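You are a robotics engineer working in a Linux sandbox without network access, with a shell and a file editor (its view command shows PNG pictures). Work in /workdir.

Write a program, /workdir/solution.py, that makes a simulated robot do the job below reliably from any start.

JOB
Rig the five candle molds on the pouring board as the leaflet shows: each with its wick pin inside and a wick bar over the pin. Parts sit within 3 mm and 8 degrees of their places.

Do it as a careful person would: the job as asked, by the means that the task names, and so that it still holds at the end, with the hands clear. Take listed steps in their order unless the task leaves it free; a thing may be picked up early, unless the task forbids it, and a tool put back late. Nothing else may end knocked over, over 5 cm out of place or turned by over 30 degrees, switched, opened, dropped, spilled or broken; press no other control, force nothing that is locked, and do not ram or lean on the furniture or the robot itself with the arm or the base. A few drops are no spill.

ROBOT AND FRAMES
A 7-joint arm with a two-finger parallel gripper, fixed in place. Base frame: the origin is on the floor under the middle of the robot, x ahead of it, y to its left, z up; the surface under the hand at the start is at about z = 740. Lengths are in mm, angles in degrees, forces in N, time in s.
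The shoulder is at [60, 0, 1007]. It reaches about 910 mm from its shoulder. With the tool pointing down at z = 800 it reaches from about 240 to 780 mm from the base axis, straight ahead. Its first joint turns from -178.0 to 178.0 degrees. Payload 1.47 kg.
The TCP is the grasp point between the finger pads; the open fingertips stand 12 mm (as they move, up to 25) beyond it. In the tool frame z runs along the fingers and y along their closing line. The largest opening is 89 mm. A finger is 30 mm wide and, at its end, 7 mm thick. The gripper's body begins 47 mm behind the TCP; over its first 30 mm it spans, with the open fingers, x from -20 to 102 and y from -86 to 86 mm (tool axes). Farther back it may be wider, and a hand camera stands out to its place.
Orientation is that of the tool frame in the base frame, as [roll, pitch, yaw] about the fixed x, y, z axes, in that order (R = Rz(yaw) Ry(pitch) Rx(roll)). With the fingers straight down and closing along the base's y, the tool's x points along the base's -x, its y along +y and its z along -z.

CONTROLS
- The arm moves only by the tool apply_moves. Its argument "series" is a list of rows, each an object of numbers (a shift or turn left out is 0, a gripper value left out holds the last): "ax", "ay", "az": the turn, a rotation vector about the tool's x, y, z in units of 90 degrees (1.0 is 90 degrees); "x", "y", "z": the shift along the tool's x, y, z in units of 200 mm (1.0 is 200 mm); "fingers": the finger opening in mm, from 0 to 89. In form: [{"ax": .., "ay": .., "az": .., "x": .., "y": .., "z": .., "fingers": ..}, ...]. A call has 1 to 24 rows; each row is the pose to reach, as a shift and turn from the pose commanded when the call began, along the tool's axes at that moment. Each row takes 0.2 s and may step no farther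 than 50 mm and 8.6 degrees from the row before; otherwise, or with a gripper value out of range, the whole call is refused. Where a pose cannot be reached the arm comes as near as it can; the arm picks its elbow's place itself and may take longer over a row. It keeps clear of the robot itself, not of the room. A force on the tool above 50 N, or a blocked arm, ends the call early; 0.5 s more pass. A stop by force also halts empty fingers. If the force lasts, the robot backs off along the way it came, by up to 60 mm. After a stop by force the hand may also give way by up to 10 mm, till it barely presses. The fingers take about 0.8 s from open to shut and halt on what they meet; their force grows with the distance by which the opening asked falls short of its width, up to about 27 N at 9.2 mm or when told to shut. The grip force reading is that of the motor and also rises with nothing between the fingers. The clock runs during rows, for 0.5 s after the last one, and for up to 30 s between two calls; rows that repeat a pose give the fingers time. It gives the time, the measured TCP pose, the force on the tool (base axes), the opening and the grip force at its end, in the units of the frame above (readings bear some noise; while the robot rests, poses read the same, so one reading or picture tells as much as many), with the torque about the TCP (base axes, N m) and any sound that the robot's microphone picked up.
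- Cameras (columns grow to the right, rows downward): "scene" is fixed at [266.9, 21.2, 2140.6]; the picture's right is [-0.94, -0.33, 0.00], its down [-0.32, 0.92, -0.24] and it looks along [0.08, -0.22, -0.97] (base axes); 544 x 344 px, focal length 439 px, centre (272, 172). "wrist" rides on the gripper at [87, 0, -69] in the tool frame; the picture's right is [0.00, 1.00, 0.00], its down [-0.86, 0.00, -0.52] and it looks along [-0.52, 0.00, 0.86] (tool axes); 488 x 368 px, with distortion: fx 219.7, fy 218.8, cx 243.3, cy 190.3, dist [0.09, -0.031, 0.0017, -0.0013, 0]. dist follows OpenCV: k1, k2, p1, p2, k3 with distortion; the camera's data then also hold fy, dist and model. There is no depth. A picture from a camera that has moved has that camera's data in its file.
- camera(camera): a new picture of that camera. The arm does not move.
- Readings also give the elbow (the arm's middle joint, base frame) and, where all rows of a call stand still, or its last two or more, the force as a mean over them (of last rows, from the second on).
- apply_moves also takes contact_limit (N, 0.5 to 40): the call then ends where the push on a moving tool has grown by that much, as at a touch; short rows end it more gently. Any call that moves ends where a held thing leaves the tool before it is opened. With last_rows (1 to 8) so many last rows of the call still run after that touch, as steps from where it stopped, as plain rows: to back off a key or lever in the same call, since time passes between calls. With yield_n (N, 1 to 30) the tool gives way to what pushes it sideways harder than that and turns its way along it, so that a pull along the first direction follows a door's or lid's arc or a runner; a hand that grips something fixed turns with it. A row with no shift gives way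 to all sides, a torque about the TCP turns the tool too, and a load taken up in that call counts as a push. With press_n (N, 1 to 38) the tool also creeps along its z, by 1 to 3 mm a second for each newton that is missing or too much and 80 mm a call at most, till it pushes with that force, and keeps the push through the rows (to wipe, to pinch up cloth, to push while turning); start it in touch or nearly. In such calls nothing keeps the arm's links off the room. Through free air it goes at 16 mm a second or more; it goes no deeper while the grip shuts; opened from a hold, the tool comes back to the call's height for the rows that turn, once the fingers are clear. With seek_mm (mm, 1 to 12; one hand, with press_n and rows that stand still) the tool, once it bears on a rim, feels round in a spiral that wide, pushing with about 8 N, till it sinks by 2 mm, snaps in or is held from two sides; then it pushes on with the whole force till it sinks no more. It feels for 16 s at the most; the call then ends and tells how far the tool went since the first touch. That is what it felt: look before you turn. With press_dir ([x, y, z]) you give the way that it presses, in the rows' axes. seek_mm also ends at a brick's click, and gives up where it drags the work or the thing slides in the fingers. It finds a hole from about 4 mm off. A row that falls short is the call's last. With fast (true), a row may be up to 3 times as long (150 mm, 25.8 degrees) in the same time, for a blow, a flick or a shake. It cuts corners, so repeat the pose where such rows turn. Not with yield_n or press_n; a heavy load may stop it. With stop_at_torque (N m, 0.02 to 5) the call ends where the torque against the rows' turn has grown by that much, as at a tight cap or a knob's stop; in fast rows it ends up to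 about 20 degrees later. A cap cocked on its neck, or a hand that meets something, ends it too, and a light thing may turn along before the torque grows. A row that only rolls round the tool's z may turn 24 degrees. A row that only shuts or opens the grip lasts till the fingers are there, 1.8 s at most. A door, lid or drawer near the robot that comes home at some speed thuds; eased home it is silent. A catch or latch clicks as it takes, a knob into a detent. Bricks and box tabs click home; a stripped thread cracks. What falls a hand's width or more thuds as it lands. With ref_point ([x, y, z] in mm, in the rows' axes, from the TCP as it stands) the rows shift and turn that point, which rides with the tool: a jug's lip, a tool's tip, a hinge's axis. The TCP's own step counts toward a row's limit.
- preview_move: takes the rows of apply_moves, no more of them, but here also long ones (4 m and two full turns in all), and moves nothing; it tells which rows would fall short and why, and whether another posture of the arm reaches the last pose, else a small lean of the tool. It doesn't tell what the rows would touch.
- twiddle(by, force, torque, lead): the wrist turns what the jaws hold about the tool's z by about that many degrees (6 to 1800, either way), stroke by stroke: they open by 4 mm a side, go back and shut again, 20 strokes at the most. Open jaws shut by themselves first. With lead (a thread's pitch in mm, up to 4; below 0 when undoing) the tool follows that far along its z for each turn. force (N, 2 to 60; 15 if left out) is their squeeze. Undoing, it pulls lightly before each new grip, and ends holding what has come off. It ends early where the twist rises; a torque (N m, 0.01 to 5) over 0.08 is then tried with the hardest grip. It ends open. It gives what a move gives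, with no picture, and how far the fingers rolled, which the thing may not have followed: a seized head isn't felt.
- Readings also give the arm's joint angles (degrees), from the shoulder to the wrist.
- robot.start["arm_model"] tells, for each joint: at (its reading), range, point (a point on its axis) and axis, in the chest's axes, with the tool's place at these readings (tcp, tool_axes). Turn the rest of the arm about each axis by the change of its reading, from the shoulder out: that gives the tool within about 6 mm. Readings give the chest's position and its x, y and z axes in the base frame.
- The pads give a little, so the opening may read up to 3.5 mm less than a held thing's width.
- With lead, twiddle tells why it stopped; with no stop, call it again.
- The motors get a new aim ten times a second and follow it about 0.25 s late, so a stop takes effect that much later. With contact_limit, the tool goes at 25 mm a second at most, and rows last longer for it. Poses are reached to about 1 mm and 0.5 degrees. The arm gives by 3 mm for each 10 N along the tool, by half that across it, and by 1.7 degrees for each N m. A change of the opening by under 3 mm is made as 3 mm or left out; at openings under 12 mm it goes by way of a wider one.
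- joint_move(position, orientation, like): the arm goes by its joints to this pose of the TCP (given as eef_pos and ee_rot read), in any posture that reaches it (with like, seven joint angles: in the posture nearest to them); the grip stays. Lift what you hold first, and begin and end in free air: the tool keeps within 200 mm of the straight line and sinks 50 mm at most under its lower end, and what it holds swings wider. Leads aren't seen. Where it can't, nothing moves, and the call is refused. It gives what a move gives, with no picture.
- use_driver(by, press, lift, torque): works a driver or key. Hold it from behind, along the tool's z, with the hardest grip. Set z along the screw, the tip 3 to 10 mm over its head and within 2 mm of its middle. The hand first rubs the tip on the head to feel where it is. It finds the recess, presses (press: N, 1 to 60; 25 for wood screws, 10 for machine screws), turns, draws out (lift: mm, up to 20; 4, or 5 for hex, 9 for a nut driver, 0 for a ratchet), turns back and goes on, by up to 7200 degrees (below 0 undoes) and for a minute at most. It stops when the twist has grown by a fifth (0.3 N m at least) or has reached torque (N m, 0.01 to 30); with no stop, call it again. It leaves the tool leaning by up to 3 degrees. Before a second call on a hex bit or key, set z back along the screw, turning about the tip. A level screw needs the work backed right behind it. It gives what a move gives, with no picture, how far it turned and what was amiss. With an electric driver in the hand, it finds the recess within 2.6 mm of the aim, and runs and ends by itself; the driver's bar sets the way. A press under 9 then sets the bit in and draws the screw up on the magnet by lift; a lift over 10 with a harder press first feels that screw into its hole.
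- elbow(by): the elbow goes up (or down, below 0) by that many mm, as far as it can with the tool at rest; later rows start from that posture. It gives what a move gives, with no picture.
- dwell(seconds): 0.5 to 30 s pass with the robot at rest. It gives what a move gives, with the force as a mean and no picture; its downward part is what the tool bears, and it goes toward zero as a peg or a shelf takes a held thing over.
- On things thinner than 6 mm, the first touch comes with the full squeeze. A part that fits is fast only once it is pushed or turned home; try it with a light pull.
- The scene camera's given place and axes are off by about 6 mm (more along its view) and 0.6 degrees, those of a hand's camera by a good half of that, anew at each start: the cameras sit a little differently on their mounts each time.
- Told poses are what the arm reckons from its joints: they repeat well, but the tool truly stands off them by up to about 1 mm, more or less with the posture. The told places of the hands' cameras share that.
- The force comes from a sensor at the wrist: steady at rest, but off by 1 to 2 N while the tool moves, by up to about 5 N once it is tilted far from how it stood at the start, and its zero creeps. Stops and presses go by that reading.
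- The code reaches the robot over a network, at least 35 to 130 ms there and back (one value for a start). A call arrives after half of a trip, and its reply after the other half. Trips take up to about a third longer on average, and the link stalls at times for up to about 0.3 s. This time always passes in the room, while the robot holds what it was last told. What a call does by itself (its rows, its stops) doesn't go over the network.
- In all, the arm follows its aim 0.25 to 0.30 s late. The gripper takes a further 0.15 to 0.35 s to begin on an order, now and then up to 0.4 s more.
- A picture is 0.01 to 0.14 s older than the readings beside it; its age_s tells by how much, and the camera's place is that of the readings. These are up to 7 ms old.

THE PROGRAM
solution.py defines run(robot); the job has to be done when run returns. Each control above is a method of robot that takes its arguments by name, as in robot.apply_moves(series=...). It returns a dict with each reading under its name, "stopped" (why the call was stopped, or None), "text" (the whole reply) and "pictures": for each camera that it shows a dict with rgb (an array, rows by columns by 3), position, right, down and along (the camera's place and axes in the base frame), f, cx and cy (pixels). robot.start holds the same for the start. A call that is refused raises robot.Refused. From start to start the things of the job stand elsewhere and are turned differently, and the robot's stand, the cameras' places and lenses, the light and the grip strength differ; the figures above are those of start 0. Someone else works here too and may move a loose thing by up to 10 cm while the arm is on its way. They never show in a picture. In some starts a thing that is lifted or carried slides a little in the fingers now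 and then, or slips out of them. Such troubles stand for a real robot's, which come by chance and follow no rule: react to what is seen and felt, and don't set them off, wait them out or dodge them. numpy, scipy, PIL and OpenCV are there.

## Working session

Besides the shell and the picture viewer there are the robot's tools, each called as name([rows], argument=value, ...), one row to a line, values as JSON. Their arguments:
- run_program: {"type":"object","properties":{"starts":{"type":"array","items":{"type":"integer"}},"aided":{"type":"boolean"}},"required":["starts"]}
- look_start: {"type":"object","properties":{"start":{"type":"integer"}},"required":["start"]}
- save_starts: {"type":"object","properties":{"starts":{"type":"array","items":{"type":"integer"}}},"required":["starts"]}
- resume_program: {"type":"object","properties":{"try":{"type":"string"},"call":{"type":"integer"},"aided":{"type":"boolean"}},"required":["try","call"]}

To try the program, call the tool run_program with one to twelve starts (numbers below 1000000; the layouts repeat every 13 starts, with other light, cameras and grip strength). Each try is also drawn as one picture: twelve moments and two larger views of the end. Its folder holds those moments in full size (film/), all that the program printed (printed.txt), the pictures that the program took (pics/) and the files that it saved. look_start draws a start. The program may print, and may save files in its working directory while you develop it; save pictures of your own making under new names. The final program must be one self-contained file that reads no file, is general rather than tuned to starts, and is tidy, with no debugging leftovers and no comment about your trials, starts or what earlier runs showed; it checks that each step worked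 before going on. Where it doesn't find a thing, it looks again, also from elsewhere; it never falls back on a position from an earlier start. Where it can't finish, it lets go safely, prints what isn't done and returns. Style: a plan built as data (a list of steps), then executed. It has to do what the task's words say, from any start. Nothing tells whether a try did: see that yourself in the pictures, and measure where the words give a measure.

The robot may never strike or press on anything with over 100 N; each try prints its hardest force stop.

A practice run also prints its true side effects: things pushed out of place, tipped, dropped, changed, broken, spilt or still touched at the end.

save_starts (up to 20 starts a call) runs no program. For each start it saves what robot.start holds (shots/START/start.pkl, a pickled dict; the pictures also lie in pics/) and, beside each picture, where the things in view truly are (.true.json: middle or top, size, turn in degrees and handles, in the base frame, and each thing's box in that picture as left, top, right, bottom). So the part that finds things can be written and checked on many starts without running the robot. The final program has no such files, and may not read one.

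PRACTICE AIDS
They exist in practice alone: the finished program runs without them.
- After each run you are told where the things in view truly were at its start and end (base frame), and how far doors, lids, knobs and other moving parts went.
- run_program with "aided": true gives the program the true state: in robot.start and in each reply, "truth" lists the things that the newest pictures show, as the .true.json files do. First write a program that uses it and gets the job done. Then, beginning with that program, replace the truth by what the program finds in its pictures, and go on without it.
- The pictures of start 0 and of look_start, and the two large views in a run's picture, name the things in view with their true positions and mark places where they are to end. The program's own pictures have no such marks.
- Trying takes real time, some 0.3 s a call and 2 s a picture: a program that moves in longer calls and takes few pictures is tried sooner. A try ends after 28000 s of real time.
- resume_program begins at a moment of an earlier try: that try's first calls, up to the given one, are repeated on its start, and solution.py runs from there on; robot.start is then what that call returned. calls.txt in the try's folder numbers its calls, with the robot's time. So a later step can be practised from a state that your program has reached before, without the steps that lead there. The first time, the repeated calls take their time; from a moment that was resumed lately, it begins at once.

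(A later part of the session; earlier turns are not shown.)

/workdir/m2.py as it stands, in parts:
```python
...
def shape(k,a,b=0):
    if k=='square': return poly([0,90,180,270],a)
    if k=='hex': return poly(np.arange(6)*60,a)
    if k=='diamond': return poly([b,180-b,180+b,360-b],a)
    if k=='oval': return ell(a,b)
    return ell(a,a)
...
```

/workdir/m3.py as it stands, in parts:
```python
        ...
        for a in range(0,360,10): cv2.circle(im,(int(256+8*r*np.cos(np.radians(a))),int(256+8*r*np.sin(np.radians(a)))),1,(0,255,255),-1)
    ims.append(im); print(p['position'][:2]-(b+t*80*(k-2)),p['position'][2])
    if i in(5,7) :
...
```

View /workdir/v/a.png

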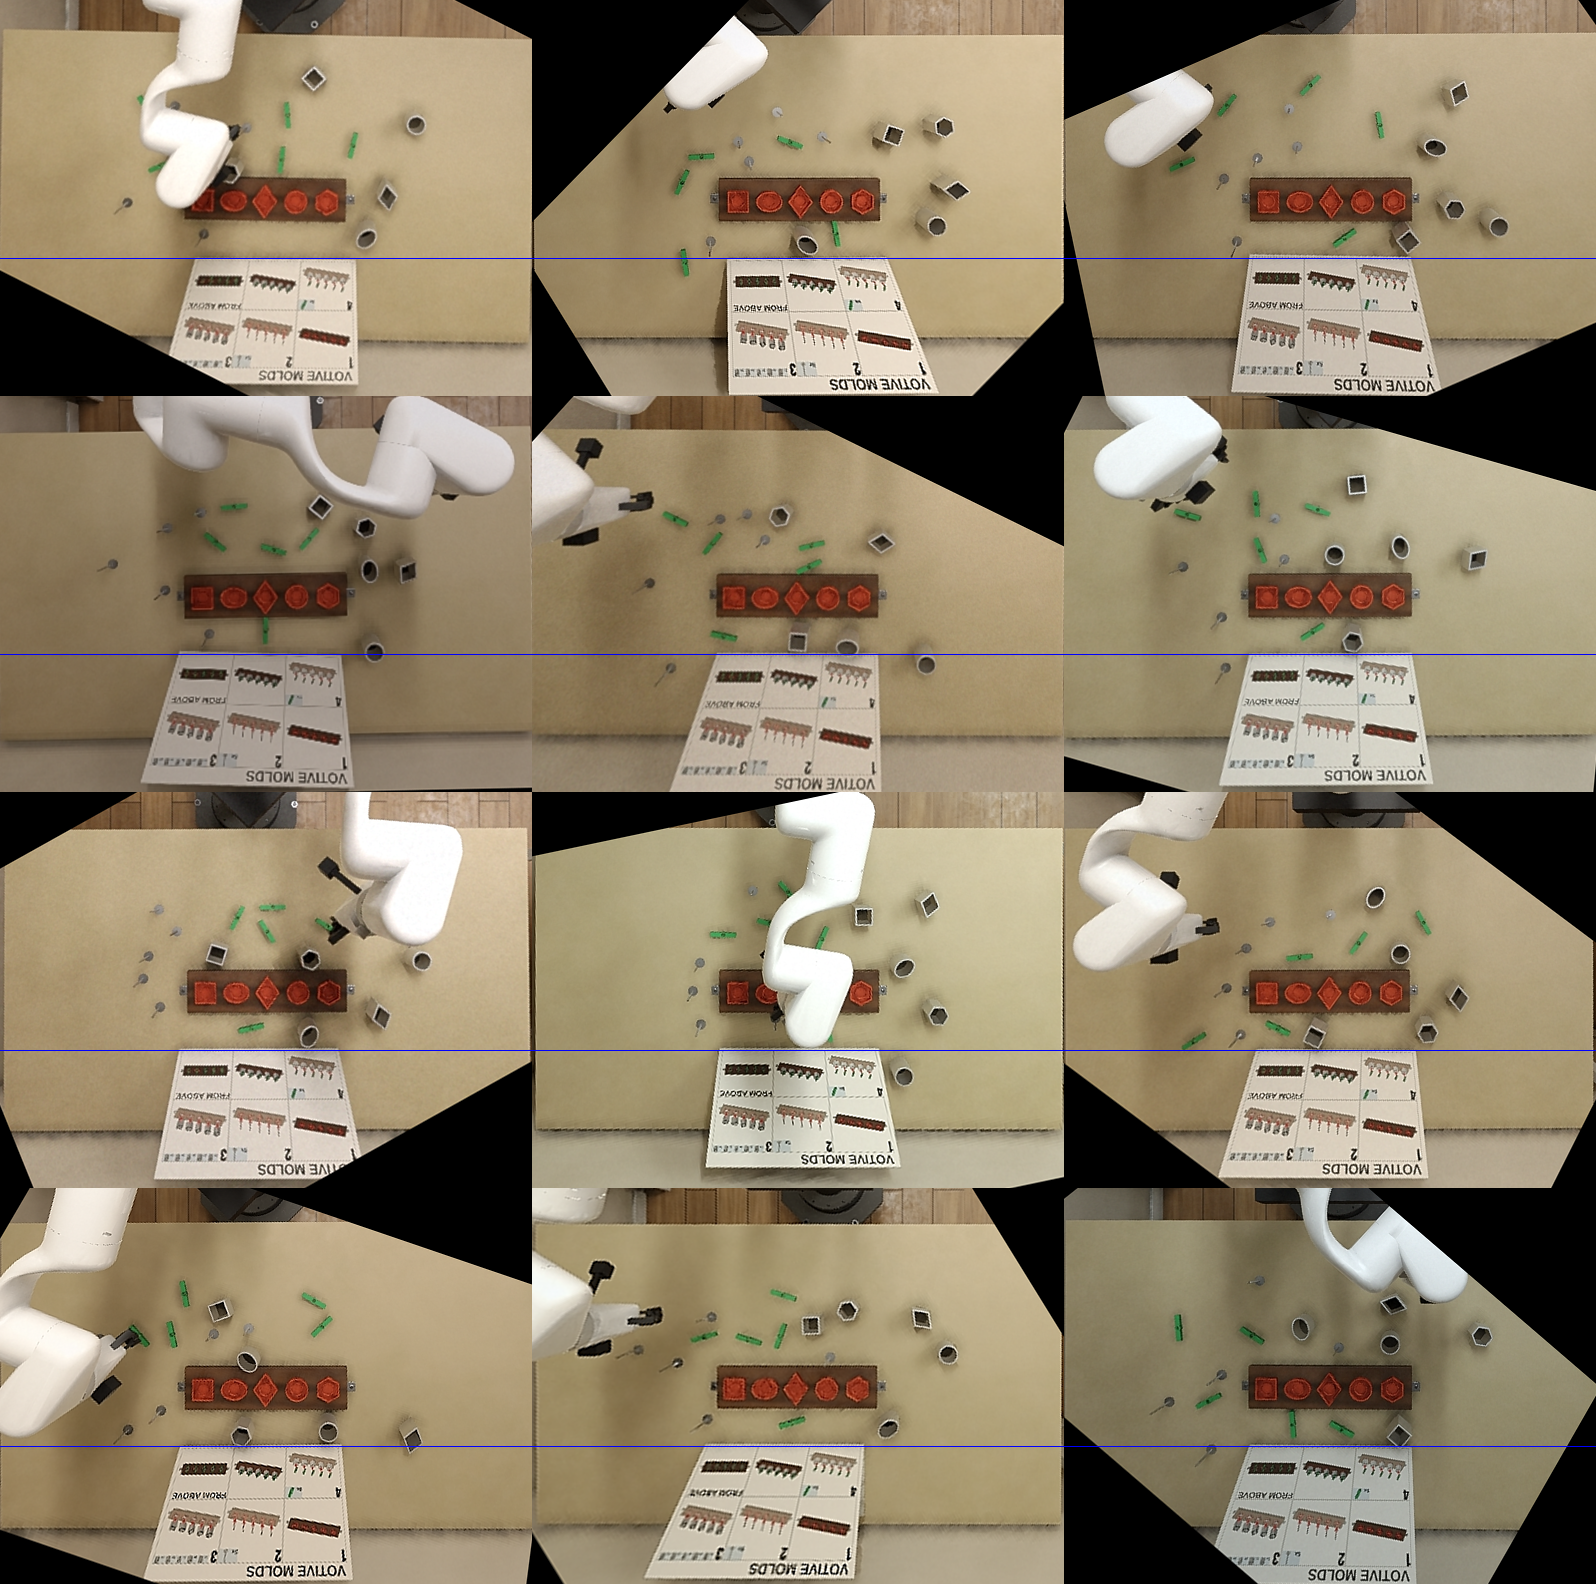

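```bash
mkdir -p /workdir/src; cd /workdir/src; cat > a_geom.py <<'E'
"""Rig five candle molds on the pouring board: pins, then molds, then bars.

Poses are 4 x 4 matrices in mm; angles are in degrees. The frame of a part has its origin in the
middle of its underside. The frame of the board lies on the table under the middle seat, with x
along the row of seats.
"""
from collections import namedtuple
from itertools import product

import cv2
import numpy as np
from scipy.spatial.transform import Rotation

# ------------------------------------------------------------------------------------------------
# Sizes
# ------------------------------------------------------------------------------------------------

TABLE_ABOUT = 740.0
SEATS = {"square": -160.0, "oval": -80.0, "diamond": 0.0, "round": 80.0, "hexagon": 160.0}
BOARD_HALF, BOARD_TOP = (210.0, 55.0), 18.0
SEAT_FLOOR, RING_TOP, SEAT_TOP, RING_RADIUS = 21.0, 25.7, 31.0, 14.8
LEAFLET_HALF, LEAFLET_HEIGHT, LEAFLET_LEAN = 210.0, 265.0, 28.0
PIN_HEIGHT, DISC_RADIUS, DISC_TOP, SHAFT_RADIUS = 88.0, 13.0, 2.0, 2.5
MOLD_HEIGHT, WALL = 65.0, 3.0
BAR_HALF, BAR_SIDE, HUB_RADIUS = 34.0, 12.0, 7.5
POLYGONS = {"square": (22.0, (0, 90, 180, 270)),            # half width, directions of the faces
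            "hexagon": (23.0, (0, 60, 120, 180, 240, 300)),
            "diamond": (20.5, (36, 144, 216, 324))}
ELLIPSES = {"round": (24.0, 24.0), "oval": (28.5, 21.0)}
SYMMETRY = {"square": 90, "hexagon": 60, "diamond": 180, "oval": 180, "bar": 180,
            "round": 0, "pin": 0}
UP = np.array([0.0, 0.0, 1.0])


# ------------------------------------------------------------------------------------------------
# Geometry
# ------------------------------------------------------------------------------------------------

def pose(position=(0, 0, 0), axes=np.eye(3)):
    matrix = np.eye(4)
    matrix[:3, :3], matrix[:3, 3] = axes, position
    return matrix


def turn(vector):
    return Rotation.from_rotvec(vector, degrees=True).as_matrix()


def twist_pose(six):
    return pose(six[:3], turn(six[3:]))


def level(x, y, z, yaw=0.0):
    return pose((x, y, z), turn(UP * yaw))


def shifted(matrix, by):
    return pose(by) @ matrix


def inverse(matrix):
    return pose(-matrix[:3, :3].T @ matrix[:3, 3], matrix[:3, :3].T)


def apply(matrix, points):
    return np.asarray(points) @ matrix[:3, :3].T + matrix[:3, 3]


def unit(vector):
    return vector / np.maximum(np.linalg.norm(vector, axis=-1, keepdims=True), 1e-9)


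def heading(degrees):
    angle = np.radians(degrees)
    return np.stack([np.cos(angle), np.sin(angle), 0 * angle], axis=-1)


def bearing(vector):
    return np.degrees(np.arctan2(vector[1], vector[0]))


def angle_between(a, b):
    return np.degrees(np.arccos(np.clip(unit(a) @ unit(b), -1, 1)))


def wrap(angle, period=360.0):
    return (angle + period / 2) % period - period / 2


def box_corners(low, high):
    return np.array(list(product(*zip(low, high))), float)


def ellipse(a, b, count):
    """Points and outward normals of an ellipse."""
    ring = heading(np.arange(count) * 360.0 / count)
    return ring * [a, b, 0], unit(ring * [b, a, 0])


def outline(shape, grow=0.0, count=60, span=0.8):
    """Points and outward normals of a mold's outer wall, moved outward by grow."""
    if shape in ELLIPSES:
        points, normals = ellipse(*ELLIPSES[shape], count)
        return points + grow * normals, normals
    half, directions = POLYGONS[shape]
    faces = heading(np.array(directions, float))
    before = np.roll(faces, 1, axis=0)
    corners = (half + grow) * (faces + before) / (1 + (faces * before).sum(1, keepdims=True))
    share = 0.5 + span * np.linspace(-0.5, 0.5, count // len(faces))[:, None, None]
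    points = corners + share * (np.roll(corners, -1, axis=0) - corners)
    return points.transpose(1, 0, 2).reshape(-1, 3), np.repeat(faces, len(share), axis=0)


def fingertip(opening):
    """How far the fingers stand beyond the TCP."""
    return np.sqrt(55.0 ** 2 - (opening / 2 - 8.6) ** 2) - 29.8


def finger_boxes(opening):
    """Pads, fingers and knuckles as (low, high) corners in the tool frame."""
    inner, tip = opening / 2, fingertip(opening)
    right = [((-16, inner, tip - 15), (16, inner + 7, tip)),
             ((-16, inner, tip - 50), (16, inner + 14, tip - 14)),
             ((-16, inner, tip - 62), (16, inner + 28, tip - 40)),
             ((-16, inner, tip - 95), (16, 53 + 0.37 * opening, tip - 54))]
    left = [((low[0], -high[1], low[2]), (high[0], -low[1], high[2])) for low, high in right]
    return right + left


HAND_BOXES = [((-24, -52, -90), (24, 52, -43)),         # body
              ((-38, -52, -250), (38, 52, -85)),        # body and flange
              ((-56, -18, -122), (-24, 18, -76)),       # cable box
              ((30, -16, -125), (105, 16, -56))]        # camera on its stalk

E
cat > b_view.py <<'E'

# ------------------------------------------------------------------------------------------------
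# Pictures and the fitting of known shapes to them
# ------------------------------------------------------------------------------------------------

# Points on edges, with the edge's direction and the direction from its bright side to its dark
# side. Where half is above zero the point lies on a bright stripe of that half width instead.
Edges = namedtuple("Edges", "points along across half")
Fit = namedtuple("Fit", "pose support seen")


def level_edges(points, normals, z, half=0.0):
    return Edges(points + UP * z, np.cross(UP, normals), normals, np.full(len(points), half))


def joined(*groups):
    return Edges(*(np.concatenate(field) for field in zip(*groups)))


def subset(edges, keep):
    return Edges(*(field[keep] for field in edges))


def sample(image, pixels):
    """Interpolated values of an image at an array of pixel positions."""
    grid = pixels.reshape(len(pixels), -1, 2).astype(np.float32)
    values = cv2.remap(image, grid, None, cv2.INTER_LINEAR, borderMode=cv2.BORDER_CONSTANT)
    return values.reshape(pixels.shape[:-1] + image.shape[2:])


class View:
    """A picture, the pose of its camera, and which of its pixels the hand leaves free."""

    def __init__(self, picture, mount=np.eye(4), tool=None, opening=None):
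        axes = np.c_[picture["right"], picture["down"], picture["along"]]
        self.told = pose(picture["position"], Rotation.from_matrix(axes).as_matrix())
        self.camera = self.told @ mount
        self.tool = tool
        self.focal = np.array([picture["f"], picture.get("fy", picture["f"])])
        self.centre = np.array([picture["cx"], picture["cy"]])
        self.distortion = picture.get("dist", np.zeros(5))
        self.rgb = cv2.GaussianBlur(picture["rgb"].astype(np.float32), (0, 0), 0.6)
        self.free = np.zeros(self.rgb.shape[:2], np.float32)
        self.free[4:-3, 3:-3] = 1
        if tool is not None:
            for low, high in finger_boxes(opening):
                self.cover(self.free, apply(tool, box_corners(low, high)))
        self.channels = self.colour_channels()

    @property
    def eye(self):
        return self.camera[:3, 3]

    def colour_channels(self):
        """Greyness, greenness and redness against the table's colour, and two brightnesses."""
        red, green, blue = np.moveaxis(self.rgb + 6, 2, 0)
        warm, yellow = np.log(red / green), np.log(green / blue)
        plain = (self.free > 0) & (green > 60) & (abs(warm - 0.12) < 0.2) & (yellow > 0.14)
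        warmth, yellowness = (np.median(c[plain]) if plain.any() else 0.2 for c in (warm, yellow))
        return {"grey": warmth + yellowness - warm - yellow, "green": warmth - warm,
                "red": warm - warmth, "blue light": np.log(blue + 10),
                "red light": np.log(np.maximum(red - 0.5 * green, 0) + 20)}

    def project(self, points, camera=None):
        """Pixels of points; what lies far outside the field of view lands outside the picture."""
        local = apply(inverse(self.camera if camera is None else camera), points)
        depth = np.maximum(local[..., 2], 0.6 * np.hypot(local[..., 0], local[..., 1]) + 1e-6)
        x, y = local[..., 0] / depth, local[..., 1] / depth
        k1, k2, p1, p2, k3 = self.distortion
        r2 = x * x + y * y
        radial = 1 + r2 * (k1 + r2 * (k2 + r2 * k3))
        bent = np.stack([x * radial + 2 * p1 * x * y + p2 * (r2 + 2 * x * x),
                         y * radial + 2 * p2 * x * y + p1 * (r2 + 2 * y * y)], axis=-1)
        return bent * self.focal + self.centre

    def cover(self, mask, points, value=0):
        """Paints the convex body of these points into a mask."""
        hull = cv2.convexHull(np.round(self.project(points)).astype(np.int32))
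        cv2.fillConvexPoly(mask, hull, value)

    def find_edges(self, channel, edges, matrix, reach, free):
        """Where the picture shows each edge, within reach pixels of where the pose puts it."""
        pixels, ahead, aside = (self.project(apply(matrix, edges.points + step))
                                for step in (0, 0.5 * edges.along, 0.5 * edges.across))
        along = unit(ahead - pixels)
        normal = along[:, ::-1] * [1, -1]
        scale = 2 * ((aside - pixels) * normal).sum(1)
        normal *= np.sign(scale)[:, None]
        half = np.where(edges.half > 0, np.maximum(edges.half * abs(scale), 0.8), 0)[:, None]
        steps = np.arange(-reach - 0.25, reach + 0.3, 0.25)

        def fall(offset):
            line = pixels[:, None] + (steps + offset)[..., None] * normal[:, None]
            return sum(sign * sample(self.channels[channel],
                                     line + (side * along - 0.7 * sign * normal)[:, None])
                       for side in (-0.8, 0.8) for sign in (1, -1)) / 2

        outer, inner = fall(half), -fall(-half)
        response = np.where(half > 0, np.minimum(outer, inner) + 0.25 * (outer + inner), outer)
        rows = np.arange(len(pixels))
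        best = (response * (1 - 0.3 * (steps / reach) ** 2))[:, 1:-1].argmax(1) + 1
        left, peak, right = (response[rows, best + k] for k in (-1, 0, 1))
        nudge = np.clip((right - left) / np.maximum(2 * (2 * peak - left - right), 1e-6), -1, 1)
        found = pixels + (steps[best] + 0.25 * nudge)[:, None] * normal
        ends = pixels[:, None] + ((half + 1.5) * [-1, 1])[..., None] * normal[:, None]
        seen = sample(free, ends).min(1) > 0.99
        sharp = seen & (peak > 0.035) & (peak > 0.97 * np.maximum(left, right))
        return found, normal, sharp, seen

    def fit(self, channel, model, start, spread, reaches=(3.0, 1.5, 1.0), free=None, about=None):
        """Fits a pose to the picture's edges.

        model(eye) gives the edges that show from an eye in the thing's own frame. spread tells how
        far the pose may shift and turn from start, along the axes of the frame about.
        """
        free = self.free if free is None else free
        about = start if about is None else about
        change, local = np.zeros(6), inverse(about) @ start

        def moved(six):
            return about @ twist_pose(six) @ local

        for reach in reaches:
            matrix = moved(change)
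            edges = model(apply(inverse(matrix), self.eye))
            found, normal, sharp, seen = self.find_edges(channel, edges, matrix, reach, free)

            def misses(six):
                pixels = self.project(apply(moved(six), edges.points[sharp]))
                return ((pixels - found[sharp]) * normal[sharp]).sum(1)

            if sharp.sum() < 6:
                return Fit(matrix, 0.0, seen.mean())
            change = solve(misses, change, spread, 0.3 * reach)
        return Fit(moved(change), (abs(misses(change)) < 0.7).sum() / seen.sum(), seen.mean())


def solve(misses, values, spread, tolerance):
    """Robust least squares, with each value held toward zero by its spread."""
    spread = np.asarray(spread, float)
    basis = np.diag(spread)[spread > 0]
    scaled = values[spread > 0] / spread[spread > 0]
    for _ in range(3):
        miss = misses(scaled @ basis)
        slopes = np.array([misses(scaled @ basis + 1e-3 * row) - miss for row in basis]) / 1e-3
        weighted = slopes / (1 + (miss / tolerance) ** 2)
        scaled = scaled - np.linalg.solve(weighted @ slopes.T + np.eye(len(basis)),
                                          weighted @ miss + scaled)
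    return scaled @ basis


class Plan:
    """A picture as seen from straight above on one level, over a rectangle of a frame."""

    def __init__(self, view, frame, z, low, high, step):
        self.step = step
        x, y = np.meshgrid(np.arange(low[0], high[0], step), np.arange(low[1], high[1], step))
        self.points = apply(frame, np.stack([x, y, np.full(x.shape, z)], axis=-1))
        self.pixels = view.project(self.points)

    def of(self, image):
        return sample(image, self.pixels)

    def kernel(self, points):
        """Weights that average a plan over these points around each of its cells."""
        cells = points[:, :2] / self.step
        size = int(abs(cells).max()) + 2
        weights = np.zeros((2 * size + 1, 2 * size + 1), np.float32)
        np.add.at(weights, tuple(np.round(cells[:, ::-1] + size).astype(int).T), 1 / len(points))
        return weights

    def mean(self, image, points):
        return cv2.filter2D(image, -1, self.kernel(points), borderType=cv2.BORDER_CONSTANT)

    def peaks(self, score, least, apart, most=12):
        score, cells = score.copy(), []
        while len(cells) < most and score.max() > least:
            row, column = np.unravel_index(score.argmax(), score.shape)
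            cells.append((row, column))
            cv2.circle(score, (int(column), int(row)), int(apart / self.step), -1e3, -1)
        return cells


def disc_points(inner, outer):
    x, y = (c.ravel() for c in np.meshgrid(*[np.arange(-outer, outer + 0.1, 0.75)] * 2))
    return np.c_[x, y, 0 * x][(np.hypot(x, y) >= inner) & (np.hypot(x, y) <= outer)]


def seat_edges(shape, ring=True):
    """The bright rim of a seat and of the pin's ring in it, in the board's frame."""
    edges = level_edges(*outline(shape, 3.4), SEAT_TOP, 1.35)
    if ring:
        edges = joined(edges, level_edges(*ellipse(RING_RADIUS + 1.3, RING_RADIUS + 1.3, 30),
                                          RING_TOP))
    return edges._replace(points=edges.points + [SEATS[shape], 0, 0])


BOARD_EDGES = joined(*(seat_edges(shape) for shape in SEATS))


def guess_board(view, centre, half, step):
    """The best row of five red seats near a place, and the share of them that shows."""
    plan = Plan(view, level(*centre[:2], 0), TABLE_ABOUT + RING_TOP, (-half,) * 2, (half,) * 2, step)
    red = plan.of((view.channels["red"] > 0.55) * view.free)
    seats = plan.mean(red, disc_points(0, 24)) - plan.mean(red, disc_points(40, 48))
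    best = (-1.0, None)
    for yaw in range(0, 180, 2):
        score = plan.mean(seats, np.outer(list(SEATS.values()), heading(yaw)))
        if score.max() > best[0]:
            x, y, _ = plan.points.reshape(-1, 3)[score.argmax()]
            best = (score.max(), level(x, y, TABLE_ABOUT, yaw))
    return best


def fit_board(view, guess):
    """The board's pose near a guess that may be the wrong way round."""
    return max((view.fit("red light", lambda eye: BOARD_EDGES, guess @ level(0, y, 0, yaw),
                         (10, 10, 10, 0, 0, 3), (4, 3, 2, 1.5, 1))
                for yaw in (0, 180) for y in (-4, 0, 4)), key=lambda fit: fit.support)


def calibrate(views, boards):
    """How the hand's camera truly sits and where the board is, from several views of the board."""
    sightings = []
    for view, board in zip(views, boards):
        found, normal, sharp, _ = view.find_edges("red light", BOARD_EDGES, board, 1.0, view.free)
        sightings.append((view, BOARD_EDGES.points[sharp], found[sharp], normal[sharp]))

    def misses(values):
        board, mount = boards[0] @ twist_pose(values[6:]), twist_pose(values[:6])
        return np.concatenate([((view.project(apply(board, points), view.told @ mount) - found)
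                                * normal).sum(1) for view, points, found, normal in sightings])

    values = np.zeros(12)
    for tolerance in (10, 2, 0.5):
        values = solve(misses, values, (4, 4, 4, 0.5, 0.5, 0.5, 20, 20, 20, 0, 0, 3), tolerance)
    return twist_pose(values[:6]), boards[0] @ twist_pose(values[6:]), np.median(abs(misses(values)))

E
cat > d_arm.py <<'E'

# ------------------------------------------------------------------------------------------------
# The arm
# ------------------------------------------------------------------------------------------------

class Trouble(Exception):
    """A step did not work out."""


class Arm:
    """Moves the tool through poses, and keeps the newest readings."""

    def __init__(self, robot):
        self.robot, self.reading = robot, robot.start
        model = robot.start["arm_model"]
        joints = np.array(model["point"]) + robot.start["chest position"]
        self.shoulder = joints[1]
        self.upper_arm = np.linalg.norm(joints[3] - joints[1])
        self.forearm = np.linalg.norm(joints[4] - joints[3])
        self.forearm_bend = angle_between(joints[4] - joints[3], np.array(model["axis"][4]))
        behind = joints[5] - model["tcp"] - robot.start["chest position"]
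        self.wrist_back = -behind @ model["axis"][6]
        self.wrist_aside = np.linalg.norm(np.cross(behind, model["axis"][6]))
        self.mount = np.eye(4)
        self.camera_place = inverse(self.tool) @ View(robot.start["pictures"]["wrist"]).told

    @property
    def tool(self):
        axes = Rotation.from_euler("xyz", self.reading["ee_rot"], degrees=True).as_matrix()
        return pose(self.reading["eef_pos"], axes)

    @property
    def opening(self):
        return self.reading["gripper_width"]

    def outward(self, point):
        return bearing(point - self.shoulder)

    def facing(self, point, twist=0.0, lean=0.0):
        """Axes of a tool that points down and leans toward its camera, turned from outward."""
        return turn(UP * (self.outward(point) + twist)) @ turn([0, -lean, 0]) @ np.diag([1, -1, -1])

    def coordinates(self, tool):
        """Position, tilt from straight down, and twist from outward: moves are linear in these."""
        tilt = unit(np.cross(-UP, tool[:3, 2])) * angle_between(-UP, tool[:3, 2])
        twist = wrap(bearing(turn(-tilt) @ tool[:3, 0]) - self.outward(tool[:3, 3]))
        return np.r_[tool[:3, 3], tilt, twist]

    def from_coordinates(self, values):
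        return pose(values[:3], turn(values[3:6]) @ self.facing(values[:3], values[6]))

    def between(self, start, end, step):
        """Evenly spaced poses after start, up to end."""
        a, b = self.coordinates(start), self.coordinates(end)
        swing = abs(b[6] - a[6] + wrap(self.outward(b[:3]) - self.outward(a[:3])))
        count = int(np.ceil(max(np.linalg.norm(b[:3] - a[:3]) / step,
                                np.hypot(np.linalg.norm(b[3:6] - a[3:6]), swing) / 6.5, 0.5)))
        return [self.from_coordinates(a + (b - a) * (k + 1) / count) for k in range(count)]

    def posture(self, tool):
        """Elbow, wrist, reach to spare, and the bend and twist of the wrist, with the elbow up."""
        forward = tool[:3, 2]
        flange = tool[:3, 3] - self.wrist_back * forward - self.shoulder
        hinge = np.cross(UP, heading(bearing(flange)))
        side = unit(np.cross(forward, hinge))
        for _ in range(3):
            wrist = flange - self.wrist_aside * side
            span = np.linalg.norm(wrist)
            hinge = unit(np.cross(UP, wrist))
            cosine = (span ** 2 + self.upper_arm ** 2 - self.forearm ** 2) / (2 * span * self.upper_arm)
            elbow = turn(-hinge * np.degrees(np.arccos(min(cosine, 1)))) @ unit(wrist) * self.upper_arm
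            axis = turn(hinge * self.forearm_bend) @ unit(wrist - elbow)
            side = unit(axis - (axis @ forward) * forward)
        return Posture(elbow + self.shoulder, wrist + self.shoulder,
                       self.upper_arm + self.forearm - span, angle_between(axis, forward),
                       angle_between(side, tool[:3, 0]))

    def run(self, poses, opening=None, **options):
        """Goes through closely spaced poses. Tells whether it got to the last one."""
        for first in range(0, len(poses), 24):
            origin, rows = inverse(self.tool), []
            for target in poses[first:first + 24]:
                change = origin @ target
                spin = Rotation.from_matrix(change[:3, :3]).as_rotvec(degrees=True)
                values = np.r_[change[:3, 3] / 200, spin / 90].tolist()
                rows.append(dict(zip(("x", "y", "z", "ax", "ay", "az"), values)))
                if opening is not None:
                    rows[-1]["fingers"] = float(opening)
            self.reading = self.robot.apply_moves(series=rows, **options)
            if self.reading["stopped"] or np.linalg.norm(self.tool[:3, 3] - target[:3, 3]) > 6:
                return False
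        return True

    def move(self, *waypoints, step=35.0, opening=None):
        """Goes through waypoints in free air and comes to rest."""
        poses = [self.tool]
        for waypoint in waypoints:
            poses += self.between(poses[-1], waypoint, step)
        if not self.run(poses[1:] + poses[-1:], opening):
            raise Trouble(f"the arm stopped short ({self.reading['stopped'] or 'out of reach'})")

    def grip(self, opening):
        self.run([self.tool] * 3, opening)

    def unwind(self, target):
        """Goes to a pose by the joints, into the posture with the elbow up."""
        like = [self.outward(target[:3, 3]), 10, 0, 95, 0, 75, 0]
        angles = Rotation.from_matrix(target[:3, :3]).as_euler("xyz", degrees=True)
        self.reading = self.robot.joint_move(position=target[:3, 3].tolist(),
                                             orientation=angles.tolist(), like=like)

    def look(self):
        picture = self.robot.camera(camera="wrist")["pictures"]["wrist"]
        return View(picture, self.mount, self.tool, self.opening)

    def viewpoint(self, point, distance, twist=0.0, lean=0.0, slant=15.0):
        """A tool pose whose camera sees the point slant degrees off the tool's axis."""
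        axes = self.facing(point, twist, lean)
        sight = turn([0, -slant, 0]) @ UP * distance
        return pose(point - axes @ (sight + self.camera_place[:3, 3]), axes)


Posture = namedtuple("Posture", "elbow wrist spare bend twist")

E
cat > x_survey.py <<'E'
def run(robot):
    import pickle
    arm=Arm(robot); log=[]
    def look(name):
        r=robot.camera(camera='wrist'); log.append(dict(name=name,pic=r['pictures']['wrist'],tool=arm.tool,opening=arm.opening,truth=r.get('truth'),joints=arm.reading['joint angles']))
        return View(r['pictures']['wrist'],arm.mount,arm.tool,arm.opening)
    s,b=guess_board(View(robot.start['pictures']['scene']),arm.shoulder,900,6)
    tgt=arm.viewpoint(b[:3,3],360,0,10,10)
    arm.unwind(tgt); arm.move(tgt,opening=0)
    v=look('first'); s2,b=guess_board(v,b[:3,3],350,3); f=fit_board(v,b)
    views=[v]; boards=[f.pose]; b=f.pose
    sup=[f.support]
    for tw,ln in ((-90,0),(-90,-25),(0,0),(0,25),(90,0),(90,25)):
        t=arm.viewpoint(b[:3,3]+UP*30,230,tw,ln,20); arm.move(t)
        e=inverse(t)@arm.tool; po=arm.posture(arm.tool)
        v=look(f'cal{tw}_{ln}'); f=v.fit('red light',lambda e:BOARD_EDGES,b,(10,10,10,0,0,3),(7,4,2,1.5,1)); views.append(v); boards.append(f.pose); sup.append(f.support)
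        if robot.start['eef_pos'][0]==281.8: print(tw,ln,e[:3,3].round(2),arm.reading['joint angles'],np.round(po[2:]),arm.reading['elbow'],po.elbow.round())
    arm.mount,b,miss=calibrate(views,boards)
    print('board',round(s,2),round(s2,2),np.round(sup,2),b[:3,3].round(1),round(bearing(b[:3,0]),1),arm.mount[:3,3].round(1),round(miss,2))
    for x,y in ((-300,-60),(0,-60),(300,-60),(300,170),(0,170),(-300,170)):
        arm.move(arm.viewpoint(apply(b,[x,y,0]),330,0,20,20)); look(f'sv{x}_{y}')
    pickle.dump(dict(log=log,mount=arm.mount,board=b),open('log.pkl','wb'))
E
cat a_geom.py b_view.py d_arm.py > ../lib.py; cat ../lib.py x_survey.py > ../solution.py; cd ..; python3 -c "
from lib import *; import pickle,time
for i in range(13):
    s=pickle.load(open(f'shots/{i}/start.pkl','rb')); t=time.time()
    sc,b=guess_board(View(s['pictures']['scene']),[60,0],900,6); print(i,round(sc,2),b[:3,3],round(bearing(b[:3,0])),round(time.time()-t,2))
class R: start=s
a=Arm(R); print(a.__dict__.keys(),a.shoulder,a.upper_arm,a.forearm,a.forearm_bend,a.wrist_back,a.wrist_aside,a.posture(a.tool),s['joint angles'],s['elbow'],a.coordinates(a.tool))
"
```

```text
0 0.9 [ 462. -438.  740.] 48 0.91
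1 0.98 [ 474. -438.  740.] 46 0.9
2 0.97 [ 510. -390.  740.] 46 0.88
3 0.94 [ 456. -444.  740.] 46 0.87
4 0.95 [648. -30. 740.] 90 0.88
5 0.98 [ 468. -444.  740.] 44 0.88
6 0.97 [ 516. -408.  740.] 46 0.88
7 0.56 [ 438. -486.  740.] 46 0.88
8 0.96 [648. -36. 740.] 90 0.88
9 0.98 [ 558. -366.  740.] 46 0.89
10 0.95 [684.  12. 740.] 90 0.88
11 0.96 [654.  84. 740.] 90 0.88
12 0.97 [ 432. -480.  740.] 44 0.89
dict_keys(['robot', 'reading', 'shoulder', 'upper_arm', 'forearm', 'forearm_bend', 'wrist_back', 'wrist_aside', 'mount', 'camera_place']) [  60.1    0.  1007. ] 297.7190286159082 351.13503100659153 12.742221745858709 246.79643999999982 76.03659584193919 Posture(elbow=array([  37.23211731,   84.48367317, 1291.56315452]), wrist=array([ 128.92683412, -254.27556363, 1302.96790747]), spare=np.float64(252.63417419232331), bend=np.float64(79.02248337219805), twist=np.float64(105.05079642024386)) [-74.1, -27.2, -0.6, 128.1, -0.3, 79.1, 105.3] [35.8, 84.2, 1292.0] [ 1.48800000e+02 -3.28100000e+02  1.05630000e+03 -9.99998477e-02
 -1.74532837e-04  0.00000000e+00 -1.05027966e+02]
```

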